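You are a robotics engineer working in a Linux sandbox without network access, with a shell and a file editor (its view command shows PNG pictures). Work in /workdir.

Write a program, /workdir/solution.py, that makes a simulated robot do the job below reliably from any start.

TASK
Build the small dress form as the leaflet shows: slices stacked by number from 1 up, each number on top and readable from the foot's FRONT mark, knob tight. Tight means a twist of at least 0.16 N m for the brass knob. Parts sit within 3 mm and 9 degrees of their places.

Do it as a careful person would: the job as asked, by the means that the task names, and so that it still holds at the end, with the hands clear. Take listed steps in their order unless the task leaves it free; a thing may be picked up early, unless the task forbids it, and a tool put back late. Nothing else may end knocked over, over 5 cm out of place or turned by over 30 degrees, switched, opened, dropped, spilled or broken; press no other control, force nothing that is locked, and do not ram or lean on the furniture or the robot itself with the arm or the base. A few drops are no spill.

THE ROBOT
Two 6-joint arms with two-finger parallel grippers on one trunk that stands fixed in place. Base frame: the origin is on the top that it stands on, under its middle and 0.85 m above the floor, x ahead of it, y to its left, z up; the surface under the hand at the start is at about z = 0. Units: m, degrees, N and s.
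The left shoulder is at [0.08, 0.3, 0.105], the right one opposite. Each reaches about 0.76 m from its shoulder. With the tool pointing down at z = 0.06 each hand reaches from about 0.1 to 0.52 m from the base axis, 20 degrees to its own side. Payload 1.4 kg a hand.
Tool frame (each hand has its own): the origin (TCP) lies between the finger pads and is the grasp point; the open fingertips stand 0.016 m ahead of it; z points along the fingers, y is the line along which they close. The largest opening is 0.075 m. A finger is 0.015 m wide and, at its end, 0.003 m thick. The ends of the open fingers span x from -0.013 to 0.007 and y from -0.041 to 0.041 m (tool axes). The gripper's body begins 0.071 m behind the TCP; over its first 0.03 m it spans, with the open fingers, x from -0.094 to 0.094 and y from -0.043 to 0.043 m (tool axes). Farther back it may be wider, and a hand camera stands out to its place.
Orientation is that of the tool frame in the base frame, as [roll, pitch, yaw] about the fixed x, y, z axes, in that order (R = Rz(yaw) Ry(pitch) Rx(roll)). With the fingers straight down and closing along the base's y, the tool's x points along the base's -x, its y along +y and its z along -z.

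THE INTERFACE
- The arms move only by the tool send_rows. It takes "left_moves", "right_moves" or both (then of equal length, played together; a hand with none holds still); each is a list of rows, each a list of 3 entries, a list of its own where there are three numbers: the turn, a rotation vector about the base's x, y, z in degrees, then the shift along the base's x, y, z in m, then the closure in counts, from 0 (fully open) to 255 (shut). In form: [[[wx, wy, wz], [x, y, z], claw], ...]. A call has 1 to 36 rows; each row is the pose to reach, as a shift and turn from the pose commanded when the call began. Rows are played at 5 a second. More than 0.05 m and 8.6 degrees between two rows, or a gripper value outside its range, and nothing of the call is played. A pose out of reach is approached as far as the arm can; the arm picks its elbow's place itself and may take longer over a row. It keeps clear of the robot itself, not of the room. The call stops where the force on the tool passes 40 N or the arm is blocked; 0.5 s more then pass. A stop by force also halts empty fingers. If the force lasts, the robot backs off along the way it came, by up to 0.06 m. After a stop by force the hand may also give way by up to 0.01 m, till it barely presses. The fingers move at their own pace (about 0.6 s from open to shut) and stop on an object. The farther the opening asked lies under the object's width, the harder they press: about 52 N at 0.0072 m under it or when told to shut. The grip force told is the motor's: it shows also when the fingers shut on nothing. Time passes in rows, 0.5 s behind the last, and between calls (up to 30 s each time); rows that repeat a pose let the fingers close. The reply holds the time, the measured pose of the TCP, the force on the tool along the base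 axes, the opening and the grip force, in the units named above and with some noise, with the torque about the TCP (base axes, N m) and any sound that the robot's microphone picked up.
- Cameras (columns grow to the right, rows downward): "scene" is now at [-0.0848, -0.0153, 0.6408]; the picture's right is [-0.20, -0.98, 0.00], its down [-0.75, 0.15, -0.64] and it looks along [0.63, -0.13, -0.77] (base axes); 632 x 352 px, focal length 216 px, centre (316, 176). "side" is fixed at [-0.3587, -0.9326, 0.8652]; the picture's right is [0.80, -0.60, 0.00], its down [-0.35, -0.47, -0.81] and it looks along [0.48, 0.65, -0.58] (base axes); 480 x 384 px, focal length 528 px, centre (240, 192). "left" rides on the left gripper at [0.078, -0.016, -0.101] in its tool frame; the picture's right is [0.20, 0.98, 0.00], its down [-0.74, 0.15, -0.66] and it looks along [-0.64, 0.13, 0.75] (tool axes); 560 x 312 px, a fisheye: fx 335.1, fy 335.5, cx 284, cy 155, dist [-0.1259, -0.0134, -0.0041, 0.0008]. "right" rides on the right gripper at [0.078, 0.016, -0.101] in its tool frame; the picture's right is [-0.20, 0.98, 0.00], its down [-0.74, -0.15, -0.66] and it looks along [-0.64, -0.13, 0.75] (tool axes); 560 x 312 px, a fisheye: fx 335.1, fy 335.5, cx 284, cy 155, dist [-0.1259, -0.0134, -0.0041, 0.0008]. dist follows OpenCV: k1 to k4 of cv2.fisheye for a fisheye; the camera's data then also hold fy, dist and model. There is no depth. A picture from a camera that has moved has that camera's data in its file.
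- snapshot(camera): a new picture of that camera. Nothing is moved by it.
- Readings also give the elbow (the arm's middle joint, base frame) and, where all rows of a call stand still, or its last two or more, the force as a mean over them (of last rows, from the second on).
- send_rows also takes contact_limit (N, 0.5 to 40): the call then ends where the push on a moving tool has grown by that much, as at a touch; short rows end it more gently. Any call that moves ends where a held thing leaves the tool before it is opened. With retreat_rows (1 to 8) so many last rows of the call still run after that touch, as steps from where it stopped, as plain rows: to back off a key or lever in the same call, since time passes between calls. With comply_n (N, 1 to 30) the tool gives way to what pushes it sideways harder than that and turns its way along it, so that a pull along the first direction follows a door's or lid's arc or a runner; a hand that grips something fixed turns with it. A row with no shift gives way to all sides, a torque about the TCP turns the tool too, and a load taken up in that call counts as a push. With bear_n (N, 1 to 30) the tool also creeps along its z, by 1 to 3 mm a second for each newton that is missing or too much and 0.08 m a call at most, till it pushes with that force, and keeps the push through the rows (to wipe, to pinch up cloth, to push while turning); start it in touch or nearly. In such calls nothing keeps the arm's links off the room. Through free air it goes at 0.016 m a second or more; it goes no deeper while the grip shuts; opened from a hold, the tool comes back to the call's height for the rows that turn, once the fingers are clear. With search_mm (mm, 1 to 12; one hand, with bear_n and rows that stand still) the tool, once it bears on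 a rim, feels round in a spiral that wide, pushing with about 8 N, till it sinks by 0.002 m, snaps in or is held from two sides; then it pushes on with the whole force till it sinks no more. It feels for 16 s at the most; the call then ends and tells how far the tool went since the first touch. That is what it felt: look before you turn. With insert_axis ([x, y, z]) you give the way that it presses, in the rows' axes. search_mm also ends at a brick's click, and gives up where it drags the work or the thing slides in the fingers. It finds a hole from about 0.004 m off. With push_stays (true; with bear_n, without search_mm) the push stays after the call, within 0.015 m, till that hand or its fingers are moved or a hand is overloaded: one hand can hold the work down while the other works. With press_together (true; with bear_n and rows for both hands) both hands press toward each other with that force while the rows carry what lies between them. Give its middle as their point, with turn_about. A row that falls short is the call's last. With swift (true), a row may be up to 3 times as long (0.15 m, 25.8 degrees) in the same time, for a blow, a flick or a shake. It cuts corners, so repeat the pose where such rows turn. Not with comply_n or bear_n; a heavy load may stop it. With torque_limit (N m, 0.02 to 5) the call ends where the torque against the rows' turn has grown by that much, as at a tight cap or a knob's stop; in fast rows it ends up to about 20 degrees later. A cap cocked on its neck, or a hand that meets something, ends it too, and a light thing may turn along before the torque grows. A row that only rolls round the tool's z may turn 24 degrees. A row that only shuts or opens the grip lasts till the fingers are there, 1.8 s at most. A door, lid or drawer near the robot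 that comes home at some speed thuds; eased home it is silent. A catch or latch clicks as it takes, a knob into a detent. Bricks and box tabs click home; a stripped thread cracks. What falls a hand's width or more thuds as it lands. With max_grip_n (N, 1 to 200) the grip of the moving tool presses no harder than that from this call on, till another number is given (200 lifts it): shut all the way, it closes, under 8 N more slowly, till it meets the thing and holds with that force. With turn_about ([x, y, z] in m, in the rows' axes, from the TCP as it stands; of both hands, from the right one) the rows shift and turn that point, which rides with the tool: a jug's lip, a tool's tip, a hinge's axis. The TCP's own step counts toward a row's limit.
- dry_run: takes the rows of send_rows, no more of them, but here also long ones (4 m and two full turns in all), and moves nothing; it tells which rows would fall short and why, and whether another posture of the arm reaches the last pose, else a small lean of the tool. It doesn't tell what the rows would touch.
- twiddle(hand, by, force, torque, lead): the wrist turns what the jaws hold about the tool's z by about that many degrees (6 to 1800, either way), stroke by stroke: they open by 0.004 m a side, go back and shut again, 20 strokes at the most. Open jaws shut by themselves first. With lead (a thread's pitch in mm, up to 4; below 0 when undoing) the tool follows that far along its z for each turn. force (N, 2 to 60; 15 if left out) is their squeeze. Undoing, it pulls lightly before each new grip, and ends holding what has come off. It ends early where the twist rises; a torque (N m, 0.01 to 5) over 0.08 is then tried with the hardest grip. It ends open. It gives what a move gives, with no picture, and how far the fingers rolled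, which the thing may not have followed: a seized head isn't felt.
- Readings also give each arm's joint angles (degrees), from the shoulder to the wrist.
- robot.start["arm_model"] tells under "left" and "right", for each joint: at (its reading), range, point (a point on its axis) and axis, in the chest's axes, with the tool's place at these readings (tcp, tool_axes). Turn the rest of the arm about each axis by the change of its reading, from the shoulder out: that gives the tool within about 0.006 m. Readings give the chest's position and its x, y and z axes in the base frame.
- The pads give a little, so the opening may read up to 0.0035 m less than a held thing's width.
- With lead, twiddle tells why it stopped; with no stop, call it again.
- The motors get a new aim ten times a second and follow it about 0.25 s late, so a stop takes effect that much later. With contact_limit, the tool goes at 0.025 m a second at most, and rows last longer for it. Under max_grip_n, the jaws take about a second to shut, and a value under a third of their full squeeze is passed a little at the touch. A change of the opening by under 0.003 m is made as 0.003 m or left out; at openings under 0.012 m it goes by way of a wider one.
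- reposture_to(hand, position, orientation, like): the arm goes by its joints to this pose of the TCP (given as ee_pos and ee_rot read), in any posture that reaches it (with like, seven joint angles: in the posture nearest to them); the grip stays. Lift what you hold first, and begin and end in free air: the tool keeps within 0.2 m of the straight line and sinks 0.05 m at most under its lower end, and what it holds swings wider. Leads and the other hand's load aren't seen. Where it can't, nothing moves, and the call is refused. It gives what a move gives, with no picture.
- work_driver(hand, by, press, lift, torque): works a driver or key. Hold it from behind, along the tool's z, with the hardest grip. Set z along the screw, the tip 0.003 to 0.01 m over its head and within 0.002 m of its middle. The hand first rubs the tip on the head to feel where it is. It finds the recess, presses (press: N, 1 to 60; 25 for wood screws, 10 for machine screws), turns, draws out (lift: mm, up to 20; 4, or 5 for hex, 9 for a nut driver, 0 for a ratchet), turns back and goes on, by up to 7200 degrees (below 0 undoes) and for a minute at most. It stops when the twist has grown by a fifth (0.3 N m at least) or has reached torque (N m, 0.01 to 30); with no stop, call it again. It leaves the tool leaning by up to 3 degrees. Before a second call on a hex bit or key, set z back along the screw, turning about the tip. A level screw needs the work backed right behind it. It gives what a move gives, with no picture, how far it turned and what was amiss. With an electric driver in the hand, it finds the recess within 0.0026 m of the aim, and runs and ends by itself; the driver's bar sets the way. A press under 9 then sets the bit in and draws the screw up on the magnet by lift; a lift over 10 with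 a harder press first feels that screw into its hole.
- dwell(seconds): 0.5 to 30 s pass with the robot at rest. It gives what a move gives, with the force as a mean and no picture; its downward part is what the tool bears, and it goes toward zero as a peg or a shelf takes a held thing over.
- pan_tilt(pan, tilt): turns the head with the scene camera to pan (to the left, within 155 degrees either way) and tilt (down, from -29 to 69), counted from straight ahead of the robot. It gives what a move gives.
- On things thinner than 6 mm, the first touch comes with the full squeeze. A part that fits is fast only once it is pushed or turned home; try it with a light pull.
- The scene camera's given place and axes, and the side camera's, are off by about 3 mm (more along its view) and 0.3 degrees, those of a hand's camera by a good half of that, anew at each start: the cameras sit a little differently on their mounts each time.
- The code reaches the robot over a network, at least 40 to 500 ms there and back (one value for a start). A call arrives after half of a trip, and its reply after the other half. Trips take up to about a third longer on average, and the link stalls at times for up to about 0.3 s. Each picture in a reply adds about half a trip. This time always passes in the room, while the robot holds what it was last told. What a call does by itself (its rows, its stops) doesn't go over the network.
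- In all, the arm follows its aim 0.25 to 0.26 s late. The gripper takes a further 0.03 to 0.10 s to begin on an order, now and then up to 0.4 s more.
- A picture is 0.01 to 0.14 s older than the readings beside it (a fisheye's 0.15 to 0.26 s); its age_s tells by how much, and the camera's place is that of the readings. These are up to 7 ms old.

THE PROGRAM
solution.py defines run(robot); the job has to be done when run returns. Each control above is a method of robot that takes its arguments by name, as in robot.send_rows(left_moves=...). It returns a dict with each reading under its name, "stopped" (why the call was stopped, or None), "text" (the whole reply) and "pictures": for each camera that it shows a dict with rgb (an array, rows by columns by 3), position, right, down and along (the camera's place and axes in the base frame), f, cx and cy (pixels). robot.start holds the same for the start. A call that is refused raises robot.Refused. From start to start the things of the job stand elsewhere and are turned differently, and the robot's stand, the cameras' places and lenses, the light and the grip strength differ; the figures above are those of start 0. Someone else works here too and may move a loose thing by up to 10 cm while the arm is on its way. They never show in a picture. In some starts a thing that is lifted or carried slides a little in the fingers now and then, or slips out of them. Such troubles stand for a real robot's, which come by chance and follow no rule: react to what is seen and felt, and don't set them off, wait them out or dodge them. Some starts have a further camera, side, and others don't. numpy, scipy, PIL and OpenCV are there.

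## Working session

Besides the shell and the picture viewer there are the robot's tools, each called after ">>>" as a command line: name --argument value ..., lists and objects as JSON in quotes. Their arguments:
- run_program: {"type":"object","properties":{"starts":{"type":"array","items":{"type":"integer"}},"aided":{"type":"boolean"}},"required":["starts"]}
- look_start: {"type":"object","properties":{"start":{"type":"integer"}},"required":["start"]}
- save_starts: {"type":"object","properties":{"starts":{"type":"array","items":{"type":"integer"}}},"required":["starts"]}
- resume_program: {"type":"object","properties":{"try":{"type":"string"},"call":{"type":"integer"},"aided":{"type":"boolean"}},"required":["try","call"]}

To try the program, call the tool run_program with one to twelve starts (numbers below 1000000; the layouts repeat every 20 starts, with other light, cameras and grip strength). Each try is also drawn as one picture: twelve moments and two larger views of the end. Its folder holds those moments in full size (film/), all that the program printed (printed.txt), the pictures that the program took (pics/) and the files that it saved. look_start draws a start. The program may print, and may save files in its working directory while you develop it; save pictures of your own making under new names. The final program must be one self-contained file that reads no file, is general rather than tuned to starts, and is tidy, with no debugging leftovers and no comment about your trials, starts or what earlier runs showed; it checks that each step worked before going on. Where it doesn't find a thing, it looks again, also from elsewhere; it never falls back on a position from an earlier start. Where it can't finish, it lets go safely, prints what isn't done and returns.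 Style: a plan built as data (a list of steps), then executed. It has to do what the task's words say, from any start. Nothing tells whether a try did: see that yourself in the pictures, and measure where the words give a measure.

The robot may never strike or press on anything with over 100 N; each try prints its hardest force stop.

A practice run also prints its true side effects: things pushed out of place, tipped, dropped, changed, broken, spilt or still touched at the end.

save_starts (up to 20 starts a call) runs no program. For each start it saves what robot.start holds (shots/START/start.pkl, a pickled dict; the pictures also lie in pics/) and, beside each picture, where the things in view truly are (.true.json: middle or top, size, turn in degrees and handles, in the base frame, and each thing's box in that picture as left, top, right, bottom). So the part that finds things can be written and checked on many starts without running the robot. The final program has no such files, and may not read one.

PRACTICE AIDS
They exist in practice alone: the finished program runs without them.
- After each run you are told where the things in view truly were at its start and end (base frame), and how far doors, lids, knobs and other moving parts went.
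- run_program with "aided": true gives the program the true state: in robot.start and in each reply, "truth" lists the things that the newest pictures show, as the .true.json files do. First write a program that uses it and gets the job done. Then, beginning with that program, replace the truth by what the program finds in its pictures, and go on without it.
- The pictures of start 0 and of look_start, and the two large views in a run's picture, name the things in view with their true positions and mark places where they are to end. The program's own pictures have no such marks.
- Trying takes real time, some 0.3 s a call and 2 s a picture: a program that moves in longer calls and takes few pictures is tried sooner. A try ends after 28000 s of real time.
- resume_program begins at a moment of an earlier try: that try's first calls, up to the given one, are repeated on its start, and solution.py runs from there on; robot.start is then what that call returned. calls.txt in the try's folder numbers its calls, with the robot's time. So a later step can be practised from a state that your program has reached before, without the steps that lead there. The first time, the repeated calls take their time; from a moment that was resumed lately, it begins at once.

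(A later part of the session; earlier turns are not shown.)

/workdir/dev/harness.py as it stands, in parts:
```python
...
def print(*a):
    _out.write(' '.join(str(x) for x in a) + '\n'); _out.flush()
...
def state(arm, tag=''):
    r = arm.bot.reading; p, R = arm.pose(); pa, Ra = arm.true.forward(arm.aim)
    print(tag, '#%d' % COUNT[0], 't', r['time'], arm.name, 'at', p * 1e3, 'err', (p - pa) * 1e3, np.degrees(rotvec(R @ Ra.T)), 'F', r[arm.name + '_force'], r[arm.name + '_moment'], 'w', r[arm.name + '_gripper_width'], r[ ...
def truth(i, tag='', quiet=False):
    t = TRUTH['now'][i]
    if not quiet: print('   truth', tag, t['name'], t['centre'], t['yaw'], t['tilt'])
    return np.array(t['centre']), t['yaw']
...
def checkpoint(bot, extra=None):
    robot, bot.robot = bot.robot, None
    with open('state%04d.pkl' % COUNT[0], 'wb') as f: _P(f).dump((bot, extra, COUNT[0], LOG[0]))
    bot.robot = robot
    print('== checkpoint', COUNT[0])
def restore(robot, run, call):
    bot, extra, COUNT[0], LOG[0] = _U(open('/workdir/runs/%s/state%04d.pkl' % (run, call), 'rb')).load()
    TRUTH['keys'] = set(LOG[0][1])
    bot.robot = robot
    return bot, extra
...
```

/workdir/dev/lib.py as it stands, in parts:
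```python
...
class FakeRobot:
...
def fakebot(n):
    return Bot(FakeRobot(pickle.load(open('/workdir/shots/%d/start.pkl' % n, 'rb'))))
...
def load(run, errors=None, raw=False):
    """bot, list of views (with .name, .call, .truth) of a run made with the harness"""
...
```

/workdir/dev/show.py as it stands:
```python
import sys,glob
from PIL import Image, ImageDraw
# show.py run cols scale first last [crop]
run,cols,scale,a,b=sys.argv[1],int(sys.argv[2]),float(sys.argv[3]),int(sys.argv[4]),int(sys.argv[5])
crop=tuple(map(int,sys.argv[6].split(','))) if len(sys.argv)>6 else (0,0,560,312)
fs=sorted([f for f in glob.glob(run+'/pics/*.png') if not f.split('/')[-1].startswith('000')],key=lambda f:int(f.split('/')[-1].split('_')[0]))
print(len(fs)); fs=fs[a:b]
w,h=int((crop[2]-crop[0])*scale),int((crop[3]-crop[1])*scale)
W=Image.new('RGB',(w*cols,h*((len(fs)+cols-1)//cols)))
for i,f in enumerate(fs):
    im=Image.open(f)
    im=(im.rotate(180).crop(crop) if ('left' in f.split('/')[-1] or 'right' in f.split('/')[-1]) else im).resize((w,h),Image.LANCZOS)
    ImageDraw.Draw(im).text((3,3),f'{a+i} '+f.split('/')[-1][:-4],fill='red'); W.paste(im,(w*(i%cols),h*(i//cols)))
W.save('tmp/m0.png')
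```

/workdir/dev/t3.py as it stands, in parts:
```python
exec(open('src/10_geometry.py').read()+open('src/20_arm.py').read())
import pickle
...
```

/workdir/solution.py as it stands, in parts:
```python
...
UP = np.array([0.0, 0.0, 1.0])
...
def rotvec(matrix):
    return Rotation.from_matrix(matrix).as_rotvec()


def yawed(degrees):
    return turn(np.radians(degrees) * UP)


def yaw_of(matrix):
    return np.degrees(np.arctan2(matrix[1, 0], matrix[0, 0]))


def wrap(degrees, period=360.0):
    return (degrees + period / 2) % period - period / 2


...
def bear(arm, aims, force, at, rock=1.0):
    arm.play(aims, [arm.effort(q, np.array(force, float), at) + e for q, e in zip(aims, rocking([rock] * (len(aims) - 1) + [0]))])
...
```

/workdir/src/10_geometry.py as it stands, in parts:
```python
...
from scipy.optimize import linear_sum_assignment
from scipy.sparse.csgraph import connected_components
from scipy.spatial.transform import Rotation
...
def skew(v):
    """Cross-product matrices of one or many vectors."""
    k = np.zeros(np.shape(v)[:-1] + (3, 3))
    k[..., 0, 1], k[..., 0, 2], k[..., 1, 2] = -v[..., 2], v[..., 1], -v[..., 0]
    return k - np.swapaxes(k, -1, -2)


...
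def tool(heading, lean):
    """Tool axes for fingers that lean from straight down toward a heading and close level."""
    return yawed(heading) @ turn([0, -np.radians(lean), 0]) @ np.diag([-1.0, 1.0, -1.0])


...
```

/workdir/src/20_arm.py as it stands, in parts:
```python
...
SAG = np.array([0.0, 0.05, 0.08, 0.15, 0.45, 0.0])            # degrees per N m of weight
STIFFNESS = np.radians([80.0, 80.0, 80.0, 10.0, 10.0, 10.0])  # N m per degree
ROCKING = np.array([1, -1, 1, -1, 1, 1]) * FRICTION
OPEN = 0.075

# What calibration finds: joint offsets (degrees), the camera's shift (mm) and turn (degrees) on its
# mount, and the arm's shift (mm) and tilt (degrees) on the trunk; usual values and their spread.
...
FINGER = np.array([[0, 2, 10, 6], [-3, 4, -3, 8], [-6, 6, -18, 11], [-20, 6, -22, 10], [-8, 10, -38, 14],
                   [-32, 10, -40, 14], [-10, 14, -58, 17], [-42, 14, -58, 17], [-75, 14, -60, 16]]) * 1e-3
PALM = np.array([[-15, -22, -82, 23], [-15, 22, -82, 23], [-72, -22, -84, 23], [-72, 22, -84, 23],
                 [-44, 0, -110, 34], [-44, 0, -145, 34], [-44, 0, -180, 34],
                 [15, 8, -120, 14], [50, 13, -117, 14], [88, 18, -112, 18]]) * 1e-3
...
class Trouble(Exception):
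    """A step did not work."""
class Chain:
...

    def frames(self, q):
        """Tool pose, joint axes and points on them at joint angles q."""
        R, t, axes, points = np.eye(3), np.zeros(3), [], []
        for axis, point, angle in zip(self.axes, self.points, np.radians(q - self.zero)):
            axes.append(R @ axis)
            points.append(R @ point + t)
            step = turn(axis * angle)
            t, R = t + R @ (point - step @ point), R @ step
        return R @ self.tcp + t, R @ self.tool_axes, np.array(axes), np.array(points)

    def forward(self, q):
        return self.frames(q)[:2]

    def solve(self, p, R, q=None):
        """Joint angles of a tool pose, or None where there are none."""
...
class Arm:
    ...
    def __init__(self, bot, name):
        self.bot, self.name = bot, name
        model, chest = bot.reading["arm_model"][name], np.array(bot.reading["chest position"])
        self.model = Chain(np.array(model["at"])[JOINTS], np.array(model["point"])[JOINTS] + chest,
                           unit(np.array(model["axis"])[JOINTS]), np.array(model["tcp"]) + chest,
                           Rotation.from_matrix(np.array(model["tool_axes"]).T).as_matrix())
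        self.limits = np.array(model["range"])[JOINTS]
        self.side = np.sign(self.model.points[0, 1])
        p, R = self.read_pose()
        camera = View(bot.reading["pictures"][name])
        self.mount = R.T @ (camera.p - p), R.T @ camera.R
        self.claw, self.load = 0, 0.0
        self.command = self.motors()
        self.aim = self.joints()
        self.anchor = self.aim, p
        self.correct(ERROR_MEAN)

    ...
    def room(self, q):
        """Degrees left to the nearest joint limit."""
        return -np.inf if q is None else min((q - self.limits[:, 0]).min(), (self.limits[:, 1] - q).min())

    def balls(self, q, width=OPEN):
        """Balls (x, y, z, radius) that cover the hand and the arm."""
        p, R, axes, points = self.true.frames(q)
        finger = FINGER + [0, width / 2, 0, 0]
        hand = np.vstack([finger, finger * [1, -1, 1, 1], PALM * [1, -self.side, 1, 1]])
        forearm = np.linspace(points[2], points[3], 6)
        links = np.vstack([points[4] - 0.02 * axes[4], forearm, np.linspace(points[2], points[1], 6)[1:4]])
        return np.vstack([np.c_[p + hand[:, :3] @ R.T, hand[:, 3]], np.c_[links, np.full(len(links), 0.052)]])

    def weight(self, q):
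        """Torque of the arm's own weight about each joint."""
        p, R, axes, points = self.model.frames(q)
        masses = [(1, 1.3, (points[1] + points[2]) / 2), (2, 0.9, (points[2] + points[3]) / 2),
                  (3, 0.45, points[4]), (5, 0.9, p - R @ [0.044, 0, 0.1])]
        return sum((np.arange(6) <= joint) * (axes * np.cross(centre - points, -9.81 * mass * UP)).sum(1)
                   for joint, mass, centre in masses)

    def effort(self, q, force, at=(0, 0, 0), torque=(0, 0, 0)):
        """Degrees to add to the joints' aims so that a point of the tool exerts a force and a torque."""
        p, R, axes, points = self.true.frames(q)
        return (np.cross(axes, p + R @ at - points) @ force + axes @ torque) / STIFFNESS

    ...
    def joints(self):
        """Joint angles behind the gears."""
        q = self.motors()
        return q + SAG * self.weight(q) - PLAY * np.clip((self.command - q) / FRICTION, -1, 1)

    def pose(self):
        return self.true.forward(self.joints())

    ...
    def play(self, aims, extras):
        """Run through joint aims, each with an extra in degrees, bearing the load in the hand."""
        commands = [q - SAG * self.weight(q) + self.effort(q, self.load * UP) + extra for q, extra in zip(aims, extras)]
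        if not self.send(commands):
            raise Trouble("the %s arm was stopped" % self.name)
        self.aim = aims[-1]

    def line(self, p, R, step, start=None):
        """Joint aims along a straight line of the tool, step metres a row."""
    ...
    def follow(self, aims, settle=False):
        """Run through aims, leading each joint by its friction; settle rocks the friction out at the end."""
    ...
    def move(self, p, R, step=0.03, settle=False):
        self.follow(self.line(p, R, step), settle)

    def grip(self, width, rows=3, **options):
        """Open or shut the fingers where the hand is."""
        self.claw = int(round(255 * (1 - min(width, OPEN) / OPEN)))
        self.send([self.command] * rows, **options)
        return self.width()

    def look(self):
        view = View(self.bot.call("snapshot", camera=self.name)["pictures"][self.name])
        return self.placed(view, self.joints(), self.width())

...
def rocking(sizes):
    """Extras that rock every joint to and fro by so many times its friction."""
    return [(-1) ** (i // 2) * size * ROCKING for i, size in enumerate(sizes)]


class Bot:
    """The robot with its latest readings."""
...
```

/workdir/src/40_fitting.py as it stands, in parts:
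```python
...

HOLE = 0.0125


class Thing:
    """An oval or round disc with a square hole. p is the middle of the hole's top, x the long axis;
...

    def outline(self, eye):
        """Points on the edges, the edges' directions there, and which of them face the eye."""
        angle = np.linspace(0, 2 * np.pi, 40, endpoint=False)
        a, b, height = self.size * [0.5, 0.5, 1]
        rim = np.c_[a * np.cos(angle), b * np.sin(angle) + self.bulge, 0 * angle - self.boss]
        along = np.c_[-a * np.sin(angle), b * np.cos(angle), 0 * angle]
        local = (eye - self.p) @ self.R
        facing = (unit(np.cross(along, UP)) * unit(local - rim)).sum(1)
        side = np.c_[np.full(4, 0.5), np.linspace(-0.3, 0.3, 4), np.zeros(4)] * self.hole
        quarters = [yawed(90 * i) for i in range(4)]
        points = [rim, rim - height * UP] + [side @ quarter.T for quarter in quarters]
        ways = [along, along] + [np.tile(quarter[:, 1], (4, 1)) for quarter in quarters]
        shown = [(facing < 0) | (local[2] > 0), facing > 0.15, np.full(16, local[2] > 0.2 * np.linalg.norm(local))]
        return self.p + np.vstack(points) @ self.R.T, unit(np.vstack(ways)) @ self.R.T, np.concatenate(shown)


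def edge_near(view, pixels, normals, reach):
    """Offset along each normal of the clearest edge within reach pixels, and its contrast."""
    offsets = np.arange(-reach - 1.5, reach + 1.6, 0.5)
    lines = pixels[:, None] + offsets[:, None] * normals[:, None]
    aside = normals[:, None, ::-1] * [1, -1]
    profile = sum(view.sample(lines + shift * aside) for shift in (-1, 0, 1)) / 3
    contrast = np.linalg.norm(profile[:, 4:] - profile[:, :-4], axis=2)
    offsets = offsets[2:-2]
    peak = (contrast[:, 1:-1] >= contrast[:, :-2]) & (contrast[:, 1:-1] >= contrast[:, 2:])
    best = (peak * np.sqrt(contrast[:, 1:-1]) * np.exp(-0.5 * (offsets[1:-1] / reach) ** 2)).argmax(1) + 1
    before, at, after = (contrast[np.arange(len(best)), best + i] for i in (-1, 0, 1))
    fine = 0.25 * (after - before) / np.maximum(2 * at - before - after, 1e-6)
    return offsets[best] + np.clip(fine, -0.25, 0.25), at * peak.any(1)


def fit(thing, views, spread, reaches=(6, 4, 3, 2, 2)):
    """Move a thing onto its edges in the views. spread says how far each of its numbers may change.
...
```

>>> run_program --starts '[13]' --aided true

```text
start 13: the program ran to its end; ended at 258 s after 81 calls; force stops 0; side effects: none; picture: runs/011_start13/film.png
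truly, at the start (base frame, m): dress form foot middle [0.274, -0.029, 0.018], turned -84.0 degrees; square spine middle [0.39, -0.427, 0.142], turned -90.0 degrees; thick column middle [0.364, -0.231, 0.023], turned 23.0 degrees; oval hem plate middle [0.305, -0.347, 0.013], turned -90.0 degrees; plywood slice middle [0.305, 0.289, 0.014], turned -90.0 degrees; plywood slice middle [0.222, -0.414, 0.014], turned -90.0 degrees; plywood slice middle [0.388, 0.38, 0.014], turned -90.0 degrees; plywood slice middle [0.222, 0.187, 0.014], turned -90.0 degrees; plywood slice middle [0.222, -0.317, 0.014], turned -90.0 degrees; plywood slice middle [0.222, 0.276, 0.014], turned -90.0 degrees; plywood slice middle [0.305, 0.389, 0.014], turned -90.0 degrees; plywood slice middle [0.305, 0.185, 0.014], turned -90.0 degrees; plywood slice middle [0.222, -0.225, 0.014], turned -90.0 degrees; plywood slice middle [0.388, 0.189, 0.014], turned -90.0 degrees; plywood slice middle [0.305, -0.234, 0.014], turned -90.0 degrees; plywood slice middle [0.222, 0.374, 0.014], turned -90.0 degrees
truly, at the end (base frame, m): dress form foot middle [0.274, -0.029, 0.018], turned -84.0 degrees; square spine middle [0.274, -0.029, 0.142], turned 6.0 degrees; thick column middle [0.364, -0.231, 0.023], turned 23.0 degrees; oval hem plate middle [0.305, -0.347, 0.013], turned -90.0 degrees; plywood slice middle [0.305, 0.289, 0.014], turned -90.0 degrees; plywood slice middle [0.222, -0.415, 0.014], turned -90.0 degrees; plywood slice middle [0.388, 0.38, 0.014], turned -90.0 degrees; plywood slice middle [0.222, 0.187, 0.014], turned -90.0 degrees; plywood slice middle [0.222, -0.318, 0.014], turned -90.0 degrees; plywood slice middle [0.222, 0.276, 0.014], turned -90.0 degrees; plywood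 slice middle [0.305, 0.389, 0.014], turned -90.0 degrees; plywood slice middle [0.305, 0.185, 0.014], turned -90.0 degrees; plywood slice middle [0.222, -0.225, 0.014], turned -90.0 degrees; plywood slice middle [0.388, 0.189, 0.014], turned -90.0 degrees; plywood slice middle [0.305, -0.234, 0.014], turned -90.0 degrees; plywood slice middle [0.222, 0.374, 0.014], turned -90.0 degrees
```

```bash
cd /workdir && cat runs/011*/out.txt | cut -c1-200
```

```text
 #22 t 114.2 right at [ 380.18 -425.06  106.09] err [-0.82  2.04 -3.91] [0.39 0.61 0.12] F [-0.1, -0.5, -1.3] [0.02, 0.01, -0.01] w 0.075 0.0
gripped #24 t 116.8 right at [ 380.3  -425.02  106.19] err [-0.7   2.08 -3.81] [0.33 0.61 0.14] F [-0.5, 0.3, 0.0] [0.01, 0.0, -0.01] w 0.0114 56.7
   truth  square spine [0.39, -0.426, 0.142] -90.0 0
at [80.54 -2.67 53.83]
lifted #25 t 120.8 right at [ 381.6  -426.25  177.54] err [ 0.6   0.85 -2.46] [-0.01  0.05  0.08] F [0.9, -1.0, -2.5] [-0.06, -0.02, 0.04] w 0.0114 57.0
   truth  square spine [0.391, -0.427, 0.213] -90.0 1
   over #28 bottom [ 0.35 -0.73  3.55] turn [-0.12 -0.05  0.03] F [-0.5, 0.2, -1.2]
   truth  square spine [0.271, -0.027, 0.173] 6.0 0
== checkpoint 29
trial 0 0
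   tilted #30 bottom [-2.02 -3.25  6.85] turn [-7.98  7.95  0.01] F [0.9, 0.3, -0.8]
   down #32 bottom [-2.46 -1.82  1.14] turn [-7.84  8.08 -0.01] F [0.2, 0.3, 0.2]
   corner #34 bottom [-1.04 -2.55 -3.17] turn [-8.63  8.43 -0.61] F [1.3, -0.9, -0.5]
   upright #36 bottom [ -1.17  -2.52 -10.19] turn [-1.48  1.26 -0.19] F [0.8, 0.0, 0.4]
   in #38 bottom [ -0.89  -2.79 -19.99] turn [-0.72  0.46 -0.39] F [0.3, -1.0, -0.5]
   truth  square spine [0.272, -0.027, 0.149] 6.0 1
   out #40 bottom [-0.77 -0.71  7.37] turn [-0.14  0.28 -0.07] F [-1.1, -0.2, -2.9]
trial 1.5 1.5
   tilted #41 bottom [-0.42 -2.14  7.37] turn [-8.11  7.92  0.04] F [1.2, 0.3, -0.8]
   down #43 bottom [-0.5  -2.22  4.17] turn [-8.18  7.91 -0.05] F [0.2, 0.4, -0.2]
   corner #45 bottom [-0.02 -1.82  1.61] turn [-8.62  8.32 -0.62] F [1.0, -3.0, 2.2]
   upright #47 bottom [ 1.97 -1.57  0.31] turn [-1.18 -0.28 -0.75] F [0.6, -3.7, 4.1]
   in #49 bottom [ 6.36 -1.88  0.17] turn [-0.75 -2.56 -0.53] F [-0.8, -4.8, 9.6]
   truth  square spine [0.272, -0.025, 0.17] 5.0 1
   out #51 bottom [1.9  1.74 8.41] turn [ 0.31 -0.07 -0.09] F [-1.3, -0.2, -2.6]
trial -1.5 -1.5
   tilted #52 bottom [-2.25 -4.43  6.82] turn [-8.21  7.91  0.04] F [1.1, -0.5, -0.9]
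   down #54 bottom [-3.   -5.69  3.45] turn [-8.37  7.76 -0.09] F [0.8, 0.7, 0.2]
   corner #56 bottom [ 2.24 -2.36 -0.1 ] turn [-8.49  7.55  0.28] F [1.8, -0.4, 0.1]
   upright #58 bottom [ 4.73 -2.93 -5.87] turn [-1.78 -0.28  0.79] F [-1.0, 1.2, -1.1]
   in #60 bottom [  4.77  -3.17 -12.3 ] turn [-0.95 -1.27  0.67] F [-0.5, 1.1, 3.4]
   truth  square spine [0.272, -0.024, 0.157] 7.0 3
   out #62 bottom [-0.21  1.63  6.04] turn [ 0.59 -0.08  0.44] F [-0.7, 0.5, -2.7]
trial 1.5 -1.5
   tilted #63 bottom [-1.09 -4.28  5.7 ] turn [-7.87  8.09 -0.12] F [0.2, -0.6, -1.2]
   down #65 bottom [-1.16 -5.25  2.2 ] turn [-8.04  7.94 -0.21] F [1.1, 0.6, 0.5]
   corner #67 bottom [ 5.24 -2.57 -2.61] turn [-8.38  7.36  0.16] F [1.7, -0.1, -0.9]
   upright #69 bottom [ 4.87 -2.69 -6.56] turn [-1.48  0.24  0.31] F [0.4, 1.0, 0.8]
   in #71 bottom [  4.52  -3.48 -11.88] turn [-0.81 -0.83  0.02] F [-0.7, -1.8, 3.6]
   truth  square spine [0.272, -0.022, 0.157] 6.0 3
   push -1 #73 bottom [  4.59  -3.4  -11.95] turn [-0.8  -0.92  0.01] F [-0.6, -0.5, 1.2]
   push -3 #74 bottom [  4.48  -3.17 -12.09] turn [-0.78 -0.91  0.08] F [0.4, 1.1, 0.7]
   push -6 #75 bottom [  3.9   -2.84 -13.29] turn [-0.6  -0.83  0.12] F [-0.5, 0.2, 3.3]
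   push -12 #76 bottom [  2.69  -1.23 -16.17] turn [-0.29 -0.54  0.07] F [-0.6, 0.7, 7.0]
   relaxed #77 bottom [  4.79  -2.78 -13.75] turn [-0.78 -1.2   0.08] F [-0.6, -0.6, -2.6]
   truth  square spine [0.272, -0.023, 0.155] 6.0 3
open #78 t 255.9 right at [274.87 -33.93 120.29] err [0.59 1.29 2.36] [ 0.71 -0.42  0.13] F [-0.8, -0.7, -1.8] [-0.06, 0.0, 0.01] w 0.0503 0.0
   truth  square spine [0.275, -0.029, 0.142] 6.0 0
   truth  dress form foot [0.274, -0.029, 0.018] -84.0 0
   truth  square spine [0.274, -0.029, 0.142] 6.0 0
   truth  dress form foot [0.274, -0.029, 0.018] -84.0 0
== checkpoint 81
```

```bash
cd /workdir && python3 - <<'EOF'
s=open('src/20_arm.py').read()
old=s[s.index("    def frames(self, q):"):s.index("    def forward(self, q):")]
new='''    def frames(self, q):
        """Tool pose, joint axes and points on them, for one set of joint angles or many."""
        angles, k = np.radians(q - self.zero)[..., None, None], skew(self.axes)
        steps = np.eye(3) + np.sin(angles) * k + (1 - np.cos(angles)) * (k @ k)
        R, t, axes, points = np.eye(3), np.zeros(np.shape(q)[:-1] + (3,)), [], []
        for i, (axis, point) in enumerate(zip(self.axes, self.points)):
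            points.append(R @ point + t)
            R = R @ steps[..., i, :, :]
            axes.append(R @ axis)
            t = points[-1] - R @ point
        return R @ self.tcp + t, R @ self.tool_axes, np.stack(axes, -2), np.stack(points, -2)

'''
s=s.replace(old,new)
old=s[s.index("    def balls(self, q, width=OPEN):"):s.index("    def weight(self, q):")]
new='''    def balls(self, qs, width):
        """Middles and radii of balls that cover the hand, what it holds and the arm, at many joint angles."""
        p, R, axes, points = self.true.frames(qs)
        finger = FINGER + [0, width / 2, 0, 0]
        hand = np.vstack([finger, finger * [1, -1, 1, 1], PALM * [1, -self.side, 1, 1]])
        if self.held is not None:
            hand = np.vstack([hand, self.held.balls()])
        links = np.concatenate([[points[:, 4] - 0.02 * axes[:, 4]], np.linspace(points[:, 2], points[:, 3], 6),
                                np.linspace(points[:, 2], points[:, 1], 6)[1:4]]).swapaxes(0, 1)
        return (np.concatenate([p[:, None] + hand[:, :3] @ R.swapaxes(1, 2), links], 1),
                np.r_[hand[:, 3], np.full(links.shape[1], LINK)])

'''
s=s.replace(old,new)
s=s.replace("self.claw, self.load = 0, 0.0","self.claw, self.load, self.held = 0, 0.0, None")
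s=s.replace("OPEN = 0.075\n","OPEN = 0.075\nLINK = 0.048\n")
open('src/20_arm.py','w').write(s)
s=open('src/10_geometry.py').read()
s=s.replace("import connected_components","import connected_components, dijkstra")
open('src/10_geometry.py','w').write(s)
EOF
cat > dev/t14.py <<'EOF'
from lib import *
rows=[]
for run in ('runs/011_start13',):
    L=pickle.load(open(run+'/log.pkl','rb')); b=Bot(FakeRobot(L[0][1]))
    for e in L:
        if e[0]=='settle':
            a=getattr(b,e[2]); d=e[3]; q=d['aim']
            print(e[2],d['load'],'err',d['joints']-q,'w/k',a.weight(q)/STIFFNESS, 'tcp',(a.true.forward(d['joints'])[0]-a.true.forward(q)[0])*1e3)
b=fakebot(13)
for a,h in ((b.right,90),(b.left,-90)):
  for p,l in (((.15,.03,.018),0),((.15,.03,.018),50),((.15,.03,.31),50),((.275,-.045,.31),50),((.275,-.045,.06),50),((.275,-.13,.06),50),((.275,-.13,.30),50)):
    print(a.name,p,l,a.true.solve(np.array(p),tool(h,l)))
EOF
python3 dev/t14.py
```

```text
left 0.0 err [ 0.22  0.13  0.22 -0.24  0.47  0.29] w/k [0.   2.97 3.74 4.75 1.41 0.  ] tcp [-0.25  0.06 -1.97]
left 0.0 err [-0.16  0.2   0.37 -0.13 -0.17  0.09] w/k [0.   2.73 4.06 6.93 0.29 0.  ] tcp [-0.58  0.43 -3.25]
left 0.0 err [ 0.01 -0.28  0.36 -0.18  0.24  0.06] w/k [0.   4.28 3.82 5.15 1.   0.  ] tcp [-0.43  0.92 -0.25]
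left 0.0 err [-0.11  0.24  0.24 -0.15 -0.    0.1 ] w/k [0.   1.37 3.56 3.21 0.78 0.  ] tcp [-0.17  0.29 -1.82]
left 0.0 err [ 0.02  0.13  0.49 -0.05 -0.04 -0.11] w/k [ 0.    1.78  3.68  4.17 -1.1   0.  ] tcp [-0.91  1.11 -3.14]
left 0.0 err [-0.11  0.23  0.21 -0.02  0.16  0.05] w/k [0.   1.61 3.77 5.35 0.45 0.  ] tcp [-0.46  0.77 -2.12]
left 0.0 err [ 0.04  0.26  0.3  -0.04  0.03  0.11] w/k [ 0.    3.33  3.75  4.61 -0.5   0.  ] tcp [-1.12  0.23 -2.97]
left 0.0 err [-0.06  0.29  0.01  0.03 -0.17  0.07] w/k [ 0.    2.26  3.53  3.19 -0.63  0.  ] tcp [ 0.09 -0.31 -1.16]
left 0.0 err [-0.01 -0.03  0.4  -0.09  0.15  0.04] w/k [0.   3.38 3.68 3.98 0.2  0.  ] tcp [-0.93  0.93 -1.86]
left 0.0 err [-0.05  0.2   0.31 -0.08  0.15  0.02] w/k [0.   3.83 3.85 5.25 1.25 0.  ] tcp [-0.38  0.91 -3.03]
left 0.0 err [ 0.02  0.12 -0.12  0.09 -0.15  0.04] w/k [0.   4.59 3.54 3.17 0.54 0.  ] tcp [-0.12 -0.57 -0.15]
left 0.0 err [ 0.08  0.21  0.27 -0.16 -0.07 -0.01] w/k [0.   2.54 3.38 1.76 0.04 0.  ] tcp [-0.29 -0.4  -1.85]
left 0.0 err [-0.17  0.14  0.01  0.02 -0.22  0.07] w/k [ 0.    3.37  3.59  3.33 -0.27  0.  ] tcp [ 0.01  0.2  -0.71]
left 0.0 err [-0.01  0.09  0.29 -0.08  0.23 -0.  ] w/k [0.   4.95 3.39 2.14 0.02 0.  ] tcp [-0.09  0.89 -1.66]
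left 0.0 err [-0.2   0.04  0.15  0.23  0.26  0.02] w/k [0.   2.78 3.85 5.57 0.68 0.  ] tcp [ 0.37  2.27 -1.51]
right 0.0 err [-0.03  0.09  0.21  0.11  0.01  0.09] w/k [0.   1.03 4.   7.06 1.32 0.  ] tcp [-0.8   0.72 -2.11]
right 0.0 err [0.25 0.26 0.28 0.14 0.12 0.08] w/k [0.   2.22 3.95 7.68 0.91 0.  ] tcp [-0.8   2.03 -3.91]
right 1.4 err [ 0.    0.09  0.08 -0.26 -0.01 -0.05] w/k [0.   2.84 3.8  5.38 2.17 0.  ] tcp [ 0.5   0.31 -0.46]
right 1.4 err [-0.06  0.21 -0.1  -0.1  -0.09 -0.02] w/k [0.   2.62 3.92 6.02 1.67 0.  ] tcp [ 0.75  0.46 -0.13]
right 1.4 err [-0.05  0.17 -0.16 -0.08 -0.07 -0.1 ] w/k [0.   2.61 3.92 6.06 1.65 0.  ] tcp [0.91 0.54 0.35]
right 1.4 err [ 0.29  0.06  0.13 -0.54  0.18  0.21] w/k [0.   2.63 3.91 5.99 1.68 0.  ] tcp [-0.1   1.58 -0.22]
right 1.4 err [-0.01  0.18  0.1  -0.22  0.08  0.12] w/k [0.   2.66 3.92 6.03 1.66 0.  ] tcp [ 0.48  0.13 -1.27]
right 1.4 err [-0.05 -0.32  0.26 -0.95 -0.34  0.35] w/k [0.   2.88 3.73 5.45 2.15 0.  ] tcp [0.59 1.02 2.27]
right (0.15, 0.03, 0.018) 0 [ 76.16  28.74  93.66  57.95  88.96 -13.85]
right (0.15, 0.03, 0.018) 50 [ 68.36  -4.18 147.91 -11.38  72.93 -13.55]
right (0.15, 0.03, 0.31) 50 [ 67.21  -8.27  80.43  60.43  72.09 -14.36]
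right (0.275, -0.045, 0.31) 50 [ 35.18   0.02  70.43  75.79  50.78 -41.97]
right (0.275, -0.045, 0.06) 50 [ 35.69  -4.4  134.22  16.06  51.07 -41.42]
right (0.275, -0.13, 0.06) 50 [ 18.13 -10.43 137.2   33.87  43.05 -62.88]
right (0.275, -0.13, 0.3) 50 [ 17.88  -4.78  75.37  90.3   42.97 -63.24]
left (0.15, 0.03, 0.018) 0 [ 73.62  16.72 110.6   52.9   88.92 -16.38]
left (0.15, 0.03, 0.018) 50 [ 61.74 -18.79 158.1   -5.57  68.04 -18.26]
left (0.15, 0.03, 0.31) 50 [ 60.23 -18.42  87.06  65.55  66.95 -19.4 ]
left (0.275, -0.045, 0.31) 50 [ 47.79  11.23  59.21  68.43  58.37 -29.55]
left (0.275, -0.045, 0.06) 50 [ 48.46   7.45 123.3    7.81  58.81 -28.96]
left (0.275, -0.13, 0.06) 50 [ 56.65  20.65 107.07   7.6   64.41 -22.16]
left (0.275, -0.13, 0.3) 50 [ 56.07  28.2   38.48  68.84  64.   -22.63]
```

```bash
cd /workdir && python3 - <<'EOF'
s=open('src/20_arm.py').read()
s=s.replace("STIFFNESS = np","DROOP = np.array([0.0, 0.16, 0.27, 0.0, 0.0, 0.0])            # degrees that a motor rests off its aim\nSTIFFNESS = np")
s=s.replace("commands = [q - SAG * self.weight(q) + self.effort(q, self.load * UP) + extra for q, extra in zip(aims, extras)]",
"commands = [q - DROOP - SAG * self.weight(q) + self.effort(q, self.load * UP) + extra\n                    for q, extra in zip(aims, extras)]")
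s=s.replace('''    def grip(self, width, rows=3, **options):''','''    def bear(self, aims, force=(0, 0, 0), at=(0, 0, 0), rock=1.0, torque=(0, 0, 0)):
        """Run through aims, rocking the joints, while a point of the tool exerts a force."""
        sizes = [rock] * len(aims) + [0]
        aims = list(aims) + [aims[-1]]
        self.play(aims, [self.effort(q, force, at, torque) + extra for q, extra in zip(aims, rocking(sizes))])

    def grip(self, width, rows=3, **options):''')
open('src/20_arm.py','w').write(s)
s=open('src/40_fitting.py').read()
s=s.replace('''    def outline(self, eye):''','''    def moved(self, p, R):
        """A copy turned by R and then shifted by p."""
        other = copy.copy(self)
        other.p, other.R = p + R @ self.p, R @ self.R
        return other

    def middle(self):
        return self.p + self.R @ [0, self.bulge, -self.boss - self.size[2] / 2]

    def balls(self):
        """Balls (x, y, z, radius) in a row that cover the thing."""
        length, width, height = self.size
        row = np.linspace(-1, 1, 3)[:, None] * self.R[:, 0] * (length - width) / 2
        return np.c_[self.middle() + row, np.full(3, width / 2)]

    def posts(self):
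        """Upright cylinders (x, y, radius, top) that cover the thing."""
        balls = self.balls()
        return np.c_[balls[:, [0, 1, 3]], np.full(len(balls), self.p[2] - self.boss)]

    def outline(self, eye):''')
s=s.replace('''def edge_near(''','''class Spine(Thing):
    """The square rod. p is the middle of its shoulder, on which the stud stands; bare is how much of it shows."""

    bare = 0.2

    def balls(self):
        return np.c_[self.p + np.linspace(STUD, -self.size[2], 14)[:, None] * self.R[:, 2], np.full(14, 0.012)]

    def posts(self):
        return np.array([[self.p[0], self.p[1], 0.01, self.p[2] + STUD]])

    def outline(self, eye):
        local = (eye - self.p) @ self.R
        corners = np.array([[1, 1, 0], [1, -1, 0], [-1, 1, 0], [-1, -1, 0]]) * self.size / 2
        facing = (corners[:, :2] * (local - corners)[:, :2] > 0).sum(1)
        depths = np.arange(0.004, self.bare, 0.005)
        edges = (corners[:, None] - depths[:, None] * UP).reshape(-1, 3)
        points = np.vstack([edges])
        shown = np.repeat(facing == 1, len(depths))
        return self.p + points @ self.R.T, np.tile(self.R[:, 2], (len(points), 1)), shown


def edge_near(''')
s=s.replace("HOLE = 0.0125\n","HOLE = 0.0125\nSTUD = 0.015\n")
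open('src/40_fitting.py','w').write(s)
EOF
cat > src/50_planning.py <<'EOF'


# ---------------------------------------------------------------- free paths

EFFORT = np.array([1.0, 1.0, 1.0, 0.6, 0.6, 0.4])       # how much a degree of each joint counts on a path
POLE = [0.0, 0.0, 0.05, 0.7]                            # the robot's own neck, as a post
BENCH = np.array([[-0.15, -0.47], [0.5, 0.47]])         # corners of the work area; things may stand around it
HEADROOM = 0.42


class Space:
    """What the arms keep clear of: the bench, the things on it, the surroundings and each other."""

    def __init__(self, bot):
        self.bot, self.things = bot, {}

    def clearance(self, arm, qs, width=None, but=(), floor=0.0):
        """The least gap at each set of joint angles."""
        centres, radii = arm.balls(np.atleast_2d(qs), arm.width() if width is None else width)
        posts = np.vstack([POLE] + [thing.posts() for name, thing in self.things.items() if name not in but])
        aside = np.linalg.norm(centres[..., None, :2] - posts[:, :2], axis=3) - posts[:, 2]
        above = centres[..., None, 2] - posts[:, 3]
        to_posts = np.where((aside > 0) & (above > 0), np.hypot(aside, above), np.maximum(aside, above)).min(2)
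        inside = np.minimum(centres[..., :2] - BENCH[0], BENCH[1] - centres[..., :2]).min(2)
        other = self.bot.right if arm is self.bot.left else self.bot.left
        theirs, their_radii = other.balls(other.aim[None], other.width())
        to_other = (np.linalg.norm(centres[:, :, None] - theirs[0], axis=3) - their_radii).min(2) - 0.02
        gaps = [to_posts, to_other, centres[..., 2] - floor, np.maximum(inside + 0.02, centres[..., 2] - HEADROOM)]
        return (np.min(gaps, 0) - radii).min(1)

    def travel(self, arm, goal, settle=False, margin=0.025):
        """Bring an arm to joint angles on a free path through a roadmap of random postures."""
        ends = np.array([arm.aim, goal])
        at_ends = self.clearance(arm, ends) - 0.003

        def steps(a, b, size):
            return np.linspace(a, b, int(np.abs((b - a) * EFFORT).max() / size) + 2)[1:]

        def free(qs):
            away = np.linalg.norm((qs[:, None] - ends) * EFFORT, axis=2)
            return self.clearance(arm, qs) > np.minimum(margin, (at_ends + 0.0006 * away).min(1))

        nodes, rng = ends, np.random.default_rng(0)
        for count in (0, 150, 500):
            vias = ends[0] + rng.uniform(-0.2, 1.2, (count, 1)) * (goal - ends[0])
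            vias = vias + rng.normal(size=(count, 6)) * rng.uniform(5, 30, (count, 1))
            vias = np.clip(vias, arm.limits[:, 0] + 5, arm.limits[:, 1] - 5)
            vias[:, 4] = np.clip(vias[:, 4], 25, 155)
            nodes = np.vstack([nodes, vias[free(vias)]]) if count else nodes
            cost = np.linalg.norm((nodes[:, None] - nodes) * EFFORT, axis=2) + 10
            for _ in range(2 * count + 1):
                length, before = dijkstra(cost, indices=1, return_predecessors=True)
                if np.isinf(length[0]):
                    break
                path = [0]
                while path[-1] != 1:
                    path.append(before[path[-1]])
                legs = list(zip(path, path[1:]))
                blocked = [(a, b) for a, b in legs if not free(steps(nodes[a], nodes[b], 2.5)).all()]
                if not blocked:
                    aims = [q for a, b in legs for q in [*steps(nodes[a], nodes[b], 5), nodes[b]]]
                    return arm.follow(aims[:-1], settle)
                for a, b in blocked:
                    cost[a, b] = cost[b, a] = np.inf
        raise Trouble("no free path for the %s arm" % arm.name)

    def reach(self, arm, p, R, settle=False):
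        q = arm.true.solve(p, R)
        if arm.room(q) < 2:
            raise Trouble("the %s hand cannot reach" % arm.name)
        self.travel(arm, q, settle)
EOF
cat > dev/e11.py <<'EOF'
BULGE = [0, 1, 2, 2, 1, 0, 0, -1, -2, -4, -2, 0, 1]
def true_thing(i):
    t = TRUTH['now'][i]; th = Thing('t%d' % i, *t['size'], bulge=BULGE[i - 3] * 1e-3 if i > 2 else 0)
    th.R = yawed(t['yaw']); th.p = np.array(t['centre']) + [0, 0, t['size'][2] / 2 + .0015] - th.R[:, 1] * th.bulge
    return th
def ahead(h): return yawed(h)[:, 0]
def grasp(thing, h, lean, back, low=0.002):
    l = np.radians(lean); p = thing.middle() - back * ahead(h)
    p[2] = thing.p[2] - min(thing.size[2], 0.02) + 0.016 * np.cos(l) + 0.006 * np.sin(l) + low
    return p, tool(h, lean)
def relook(sp, arm, thing, h):
    sp.reach(arm, thing.p + [0, 0, 0.075] - 0.03 * ahead(h), tool(h, 0)); v = arm.look()
    f = fit(thing, [v], [.01, .01, 0, 0, 0, .2, 0, 0, 0, 0, 0], (12, 8, 5, 3, 2, 2))
    print('  fit', f.name, f.p * 1e3, yaw_of(f.R), '%.2f' % f.support, 'moved', (f.p - thing.p) * 1e3); return f
def take(sp, arm, thing, h, lean, back):
    p, R = grasp(thing, h, lean, back)
    arm.grip(thing.size[1] + 0.022)
    sp.reach(arm, p + 0.05 * UP, R); arm.move(p + 0.006 * UP, R, step=0.012, settle=True); arm.move(p, R, step=0.003); state(arm, '  at')
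    arm.grip(0, rows=4); state(arm, '  shut')
    p1, R1 = arm.pose(); held = thing.moved(-R1.T @ p1, R1.T); print('  held', held.p * 1e3, np.degrees(rotvec(held.R @ tool(0, lean) @ yawed(-yaw_of(thing.R) + h))))
    held.p[1] -= held.middle()[1]
    arm.held = held; del sp.things[thing.name]
    arm.move(p + 0.06 * UP, R, step=0.012)
def put(sp, arm, p, R):
    H = R @ arm.held.R.T; g = p - H @ arm.held.p
    sp.reach(arm, g + 0.05 * UP, H); arm.move(g - 0.002 * UP, H, step=0.008); state(arm, '  put')
    arm.grip(arm.held.size[1] + 0.02); th = arm.held.moved(*arm.pose()); arm.held = None; th.R = yawed(yaw_of(th.R)); th.p[2] = p[2]; sp.things[th.name] = th
    arm.move(g + 0.06 * UP, H, step=0.015); return th
def thread(sp, arm, spine, z_end, yaw, i):
    S = yawed(yaw); H = S @ arm.held.R.T; h = arm.held.size[2]; at = arm.held.p - arm.held.R[:, 2] * h
    def aim(z, d=(0, 0, 0)): return spine.p + spine.R[:, 2] * (z - spine.p[2]) + d - H @ at, H
    def where(tag):
        p, M = arm.pose(); c = p + M @ at; print('  ', tag, '#%d' % COUNT[0], 'z %.1f' % (c[2] * 1e3), 'err', (c - (spine.p + spine.R[:, 2] * (c[2] - spine.p[2])))[:2] * 1e3, 'lag %.1f' % ((p - arm.true.forward(arm.aim)[0])[2] * 1e3), 'turn', np.degrees(rotvec(M @ H.T)), 'F', arm.bot.reading['right_force'], 'w', arm.width())
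    top = spine.p[2]
    sp.reach(arm, *aim(top + 0.05)); arm.move(*aim(top + 0.02), step=0.01, settle=True); where('hover'); arm.look(); arm.bot.left.look(); truth(i)
    for z in (0.004, -0.008, -0.02):
        arm.bear(arm.line(*aim(top + z), 0.001)); where('down'); arm.look(); arm.bot.left.look(); truth(i); truth(1)
    z = top - 0.02
    while z > z_end - 0.003:
        z = max(z - 0.05, z_end - 0.004); arm.bear(arm.line(*aim(z), 0.004)); where('slide'); arm.look(); truth(i); truth(1)
        if arm.pose()[0][2] - aim(z)[0][2] > 0.02: raise Trouble('jam')
    arm.follow([arm.joints()]); arm.grip(arm.held.size[1] + 0.016); arm.held = None; truth(i)
    p, M = arm.pose(); arm.move(p - 0.07 * ahead(yaw + 180) + 0.01 * UP, M, step=0.012); arm.look(); truth(i); truth(1); truth(0)
@guarded
def run(robot):
    b, _ = restore(robot, '011_start13', 81); L, R = b.left, b.right; L.held = R.held = None
    TRUTH['now'] = LOG[0][1]['truth']; sp = Space(b)
    for i in range(2, 16): sp.things['t%d' % i] = true_thing(i)
    fyaw = -84.14; foot = Thing('foot', .156, .116, .018, boss=.018); foot.p = np.array([.2749, -.0282, .0377]); foot.R = yawed(fyaw); sp.things['foot'] = foot
    spine = Spine('spine', .012, .012, .267); spine.p = foot.p + .239 * UP; spine.R = foot.R; sp.things['spine'] = spine
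    sp.reach(L, np.array([.40, .075, .28]), tool(-130, 60)); L.look()
    V = []
    for h, z in ((60, .27), (96, .27), (115, .27), (96, .17), (50, .17)):
        sp.reach(R, spine.p * [1, 1, 0] + [0, 0, z] - 0.05 * ahead(h), tool(h, 58)); V.append(R.look())
    f = fit(spine, V, [.005, .005, 0, .02, .02, 0, 0, 0, 0, 0, 0], (8, 5, 3, 2)); print('spine', f.p * 1e3, np.degrees(rotvec(f.R @ spine.R.T)), f.support, f.count)
    if f.support > .6: spine = sp.things['spine'] = f
    z = foot.p[2]; STAGE = np.array([.15, .03, .0015])
    for i, h, yaw in ((2, 23, 0), (3, 90, 180), (14, 90, 180)):
        th = relook(sp, R, sp.things['t%d' % i], h); h += wrap(yaw_of(th.R) - h, 90)
        take(sp, R, th, h, 0, 0); truth(i)
        th = put(sp, R, STAGE + th.size[2] * UP, yawed(90 + yaw)); truth(i)
        th = relook(sp, R, th, 90); h = 90 + wrap(yaw_of(th.R) - 90, 90)
        take(sp, R, th, h, 54 if i == 2 else 50, 0.011 if i == 2 else 0.015); R.look(); truth(i)
        checkpoint(b, sp)
        thread(sp, R, spine, z, fyaw + 180 + yaw, i); z += th.size[2]
        th.p, th.R = foot.p * [1, 1, 0] + z * UP, foot.R; sp.things[th.name] = th
    checkpoint(b, sp)
EOF
cat src/*.py dev/harness.py dev/e11.py > solution.py; python3 - <<'EOF'
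import sys; sys.path.insert(0,'/workdir/dev')
from lib import *
b=fakebot(13)
for p,h,l in (((.40,.075,.28),-130,60),((.40,.075,.28),-120,70),((.37,.06,.28),-110,65)): print(b.left.true.solve(np.array(p),tool(h,l)))
for h, z in ((60, .27), (96, .27), (115, .27), (96, .17), (50, .17)): print(b.right.true.solve(np.array([.275,-.028,z])-.05*yawed(h)[:,0],tool(h,58)))
EOF
```

```text
None
None
[ 17.67  36.47  33.66 115.92  24.67 -95.56]
[ 42.84 -28.68 109.75  42.83  75.15  -8.71]
[ 23.92  -5.7   88.61  71.71  35.89 -58.35]
[ 22.45  16.08  63.19 105.9   31.77 -94.86]
[ 24.06  -9.73 115.26  48.92  35.95 -58.14]
[ 52.24 -35.14 136.11  21.82  91.47   1.87]
```

```bash
cd /workdir && python3 - <<'EOF'
s=open('dev/e11.py').read()
s=s.replace("    sp.reach(L, np.array([.40, .075, .28]), tool(-130, 60)); L.look()\n","    park(sp)\n")
s=s.replace("((60, .27), (96, .27), (115, .27), (96, .17), (50, .17))","((50, .27), (100, .27), (100, .17), (50, .17))")
s=s.replace("    top = spine.p[2]\n","    top = spine.p[2]; sp.reach(arm.bot.left, spine.p - .09 * ahead(-45) + .02 * UP, tool(-45, 58))\n")
s=s.replace("arm.look(); truth(i); truth(1); truth(0)\n@guarded","arm.look(); arm.bot.left.look(); truth(i); truth(1); truth(0); park(sp)\ndef park(sp): sp.reach(sp.bot.left, np.array([.32, .3, .15]), tool(0, 10))\n@guarded")
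open('dev/e11.py','w').write(s)
EOF
cat src/*.py dev/harness.py dev/e11.py > solution.py
```

```text
(no output)
```

>>> resume_program --try "011_start13" --call 81 --aided true

```text
start 13: the program ran to its end; ended at 331 s after 31 calls; force stops 0; side effects: df column is still touched; picture: runs/012_start13/film.png
truly, at the start (base frame, m): dress form foot middle [0.274, -0.029, 0.018], turned -84.0 degrees; square spine middle [0.39, -0.427, 0.142], turned -90.0 degrees; thick column middle [0.364, -0.231, 0.023], turned 23.0 degrees; oval hem plate middle [0.305, -0.347, 0.013], turned -90.0 degrees; plywood slice middle [0.305, 0.289, 0.014], turned -90.0 degrees; plywood slice middle [0.222, -0.414, 0.014], turned -90.0 degrees; plywood slice middle [0.388, 0.38, 0.014], turned -90.0 degrees; plywood slice middle [0.222, 0.187, 0.014], turned -90.0 degrees; plywood slice middle [0.222, -0.317, 0.014], turned -90.0 degrees; plywood slice middle [0.222, 0.276, 0.014], turned -90.0 degrees; plywood slice middle [0.305, 0.389, 0.014], turned -90.0 degrees; plywood slice middle [0.305, 0.185, 0.014], turned -90.0 degrees; plywood slice middle [0.222, -0.225, 0.014], turned -90.0 degrees; plywood slice middle [0.388, 0.189, 0.014], turned -90.0 degrees; plywood slice middle [0.305, -0.234, 0.014], turned -90.0 degrees; plywood slice middle [0.222, 0.374, 0.014], turned -90.0 degrees
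truly, at the end (base frame, m): dress form foot middle [0.274, -0.029, 0.018], turned -84.0 degrees; square spine middle [0.274, -0.029, 0.142], turned 6.0 degrees; thick column middle [0.15, 0.032, 0.077], turned 89.0 degrees; oval hem plate middle [0.305, -0.347, 0.013], turned -90.0 degrees; plywood slice middle [0.305, 0.289, 0.014], turned -90.0 degrees; plywood slice middle [0.222, -0.415, 0.014], turned -90.0 degrees; plywood slice middle [0.388, 0.38, 0.014], turned -90.0 degrees; plywood slice middle [0.222, 0.187, 0.014], turned -90.0 degrees; plywood slice middle [0.222, -0.318, 0.014], turned -90.0 degrees; plywood slice middle [0.222, 0.276, 0.014], turned -90.0 degrees; plywood slice middle [0.305, 0.389, 0.014], turned -90.0 degrees; plywood slice middle [0.305, 0.185, 0.014], turned -90.0 degrees; plywood slice middle [0.222, -0.225, 0.014], turned -90.0 degrees; plywood slice middle [0.388, 0.189, 0.014], turned -90.0 degrees; plywood slice middle [0.305, -0.234, 0.014], turned -90.0 degrees; plywood slice middle [0.222, 0.374, 0.014], turned -90.0 degrees
```

```bash
cd /workdir && cat runs/012*/out.txt | cut -c1-200
```

```text
spine [276.23 -27.95 276.7 ] [-0.09  0.39 -0.  ] 0.7965116279069767 172
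  fit t2 [ 363.72 -230.93   39.5 ] 23.502272278047148 0.99 moved [-0.28  0.07  0.  ]
  at #96 t 289.3 right at [ 364.88 -230.29   40.61] err [1.17 0.65 3.11] [ 0.06 -0.41 -0.06] F [-0.3, -0.3, 0.8] [0.01, 0.02, 0.03] w 0.0542 0.2
  shut #97 t 291.2 right at [ 364.75 -229.63   40.42] err [1.04 1.31 2.92] [ 0.1  -0.51  0.08] F [1.4, 0.0, 5.5] [0.01, 0.01, 0.03] w 0.0304 57.2
  held [ 1.48 -0.78  0.91] [-0.11  0.51  0.08]
   truth  thick column [0.363, -0.231, 0.076] 23.0 1
  put #100 t 304.4 right at [149.83  32.82  33.47] err [-0.13  1.35  3.05] [ 0.56 -0.37  0.29] F [0.2, -0.8, 1.4] [0.0, 0.02, 0.01] w 0.0304 56.8
   truth  thick column [0.15, 0.031, 0.015] 89.0 0
  fit t2 [151.21  31.67  31.5 ] 89.7580680580082 0.97 moved [1.13 0.54 0.  ]
  at #108 t 322.1 right at [150.06  20.38  27.09] err [-1.11 -0.28 -0.67] [-0.35  0.15  0.06] F [-0.5, -0.6, 2.3] [-0.03, -0.01, -0.01] w 0.0525 0.0
  shut #109 t 323.9 right at [150.34  20.36  27.09] err [-0.83 -0.3  -0.67] [-0.35  0.15  0.05] F [-0.3, -1.1, 0.9] [-0.06, 0.03, 0.01] w 0.0308 57.2
  held [-10.26  -0.83   6.49] [ 0.12 -0.36 -0.09]
   truth  thick column [0.15, 0.031, 0.076] 89.0 1
== checkpoint 111
Traceback (most recent call last):
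  File "solution.py", line 724, in run
    try: f(robot)
         ~^^^^^^^
  File "solution.py", line 799, in run
    thread(sp, R, spine, z, fyaw + 180 + yaw, i); z += th.size[2]
    ~~~~~~^^^^^^^^^^^^^^^^^^^^^^^^^^^^^^^^^^^^^^
  File "solution.py", line 768, in thread
    sp.reach(arm, *aim(top + 0.05)); arm.move(*aim(top + 0.02), step=0.01, settle=True); where('hover'); arm.look(); arm.bot.left.look(); truth(i)
    ~~~~~~~~^^^^^^^^^^^^^^^^^^^^^^^
  File "solution.py", line 664, in reach
    raise Trouble("the %s hand cannot reach" % arm.name)
<run_path>.Trouble: the right hand cannot reach
```

```bash
cd /workdir && python3 - <<'EOF'
import sys; sys.path.insert(0,'/workdir/dev')
from lib import *
import json
F=[json.load(open('shots/%d/pics/000_scene.true.json'%i))['things'][0] for i in range(20)]
print([(f['centre'][:2],f['yaw']) for f in F])
b=fakebot(13)
for lean in (50,54,58,62):
  for z in (.30,.32,.34):
    out=[]
    for dh in (0,-10,-30,-90):
      J=np.array([b.right.true.solve(np.r_[f['centre'][:2],z]-.015*yawed(f['yaw']+180+dh)[:,0],tool(f['yaw']+180+dh,lean)) for f in F]); out.append('%5.1f..%5.1f'%(J[:,3].min(),J[:,3].max()))
    J=np.array([b.left.true.solve(np.r_[f['centre'][:2],z]-.015*yawed(f['yaw'])[:,0],tool(f['yaw'],lean)) for f in F])
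    print(lean,z,out,'left %.1f..%.1f'%(J[:,3].min(),J[:,3].max()))
EOF
```

```text
[([0.285, -0.02], -90.0), ([0.27, -0.027], -83.0), ([0.285, -0.02], -90.0), ([0.274, -0.038], -92.0), ([0.271, -0.032], -89.0), ([0.274, -0.038], -91.0), ([0.272, -0.023], -91.0), ([0.272, -0.024], -88.0), ([0.272, -0.021], -89.0), ([0.285, -0.02], -90.0), ([0.285, -0.02], -90.0), ([0.272, -0.027], -91.0), ([0.276, -0.039], -91.0), ([0.274, -0.029], -84.0), ([0.285, -0.02], -90.0), ([0.271, -0.03], -84.0), ([0.276, -0.037], -91.0), ([0.279, -0.033], -86.0), ([0.285, -0.02], -90.0), ([0.276, -0.03], -92.0)]
50 0.3 [' 71.0.. 79.5', ' 63.6.. 69.6', ' 56.4.. 58.6', ' 79.5.. 89.6'] left 61.8..68.7
50 0.32 [' 76.4.. 85.4', ' 68.7.. 74.9', ' 61.3.. 63.4', ' 85.2.. 96.3'] left 67.3..74.8
50 0.34 [' 82.5.. 92.2', ' 74.2.. 80.8', ' 66.5.. 68.6', ' 92.0..105.8'] left 73.5..82.1
54 0.3 [' 65.7.. 75.1', ' 57.9.. 64.3', ' 50.5.. 52.8', ' 75.1.. 86.1'] left 55.4..62.4
54 0.32 [' 70.8.. 80.5', ' 62.7.. 69.4', ' 55.1.. 57.4', ' 80.5.. 92.3'] left 60.5..68.0
54 0.34 [' 76.4.. 86.7', ' 67.9.. 74.8', ' 60.0.. 62.3', ' 86.6.. 99.9'] left 66.1..74.3
58 0.3 [' 60.2.. 70.4', ' 52.1.. 58.8', ' 44.5.. 47.0', ' 70.5.. 82.6'] left 48.9..56.0
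58 0.32 [' 65.1.. 75.6', ' 56.7.. 63.6', ' 49.0.. 51.4', ' 75.6.. 88.4'] left 53.8..61.2
58 0.34 [' 70.3.. 81.3', ' 61.5.. 68.7', ' 53.6.. 56.0', ' 81.2.. 95.0'] left 59.0..66.8
62 0.3 [' 54.3.. 65.3', ' 46.0.. 52.9', ' 38.5.. 41.1', ' 65.6.. 79.0'] left 42.3..49.3
62 0.32 [' 59.0.. 70.3', ' 50.4.. 57.5', ' 42.8.. 45.4', ' 70.5.. 84.4'] left 46.9..54.2
62 0.34 [' 63.9.. 75.6', ' 55.0.. 62.3', ' 47.2.. 49.8', ' 75.7.. 90.5'] left 51.8..59.4
```

```bash
cd /workdir && tail -n 4 runs/012*/calls.txt | cut -c1-150; head -n 3 runs/012*/calls.txt | cut -c1-150; tail -n 2 runs/011*/calls.txt | cut -c1-150; ls runs/012*/pics; python3 dev/show.py runs/012_start13 3 0.8 0 9
```

```text
109 323.9 s send_rows
110 326.2 s send_rows
111 326.4 s snapshot
112 330.9 s send_rows
1 7.1 s send_rows
2 13.7 s send_rows
3 20.2 s send_rows
80 258.0 s send_rows
81 258.2 s snapshot
111_right.json
111_right.png
115_right.json
115_right.png
117_right.json
117_right.png
119_right.json
119_right.png
121_right.json
121_right.png
124_right.json
124_right.png
138_right.json
138_right.png
146_right.json
146_right.png
8
```

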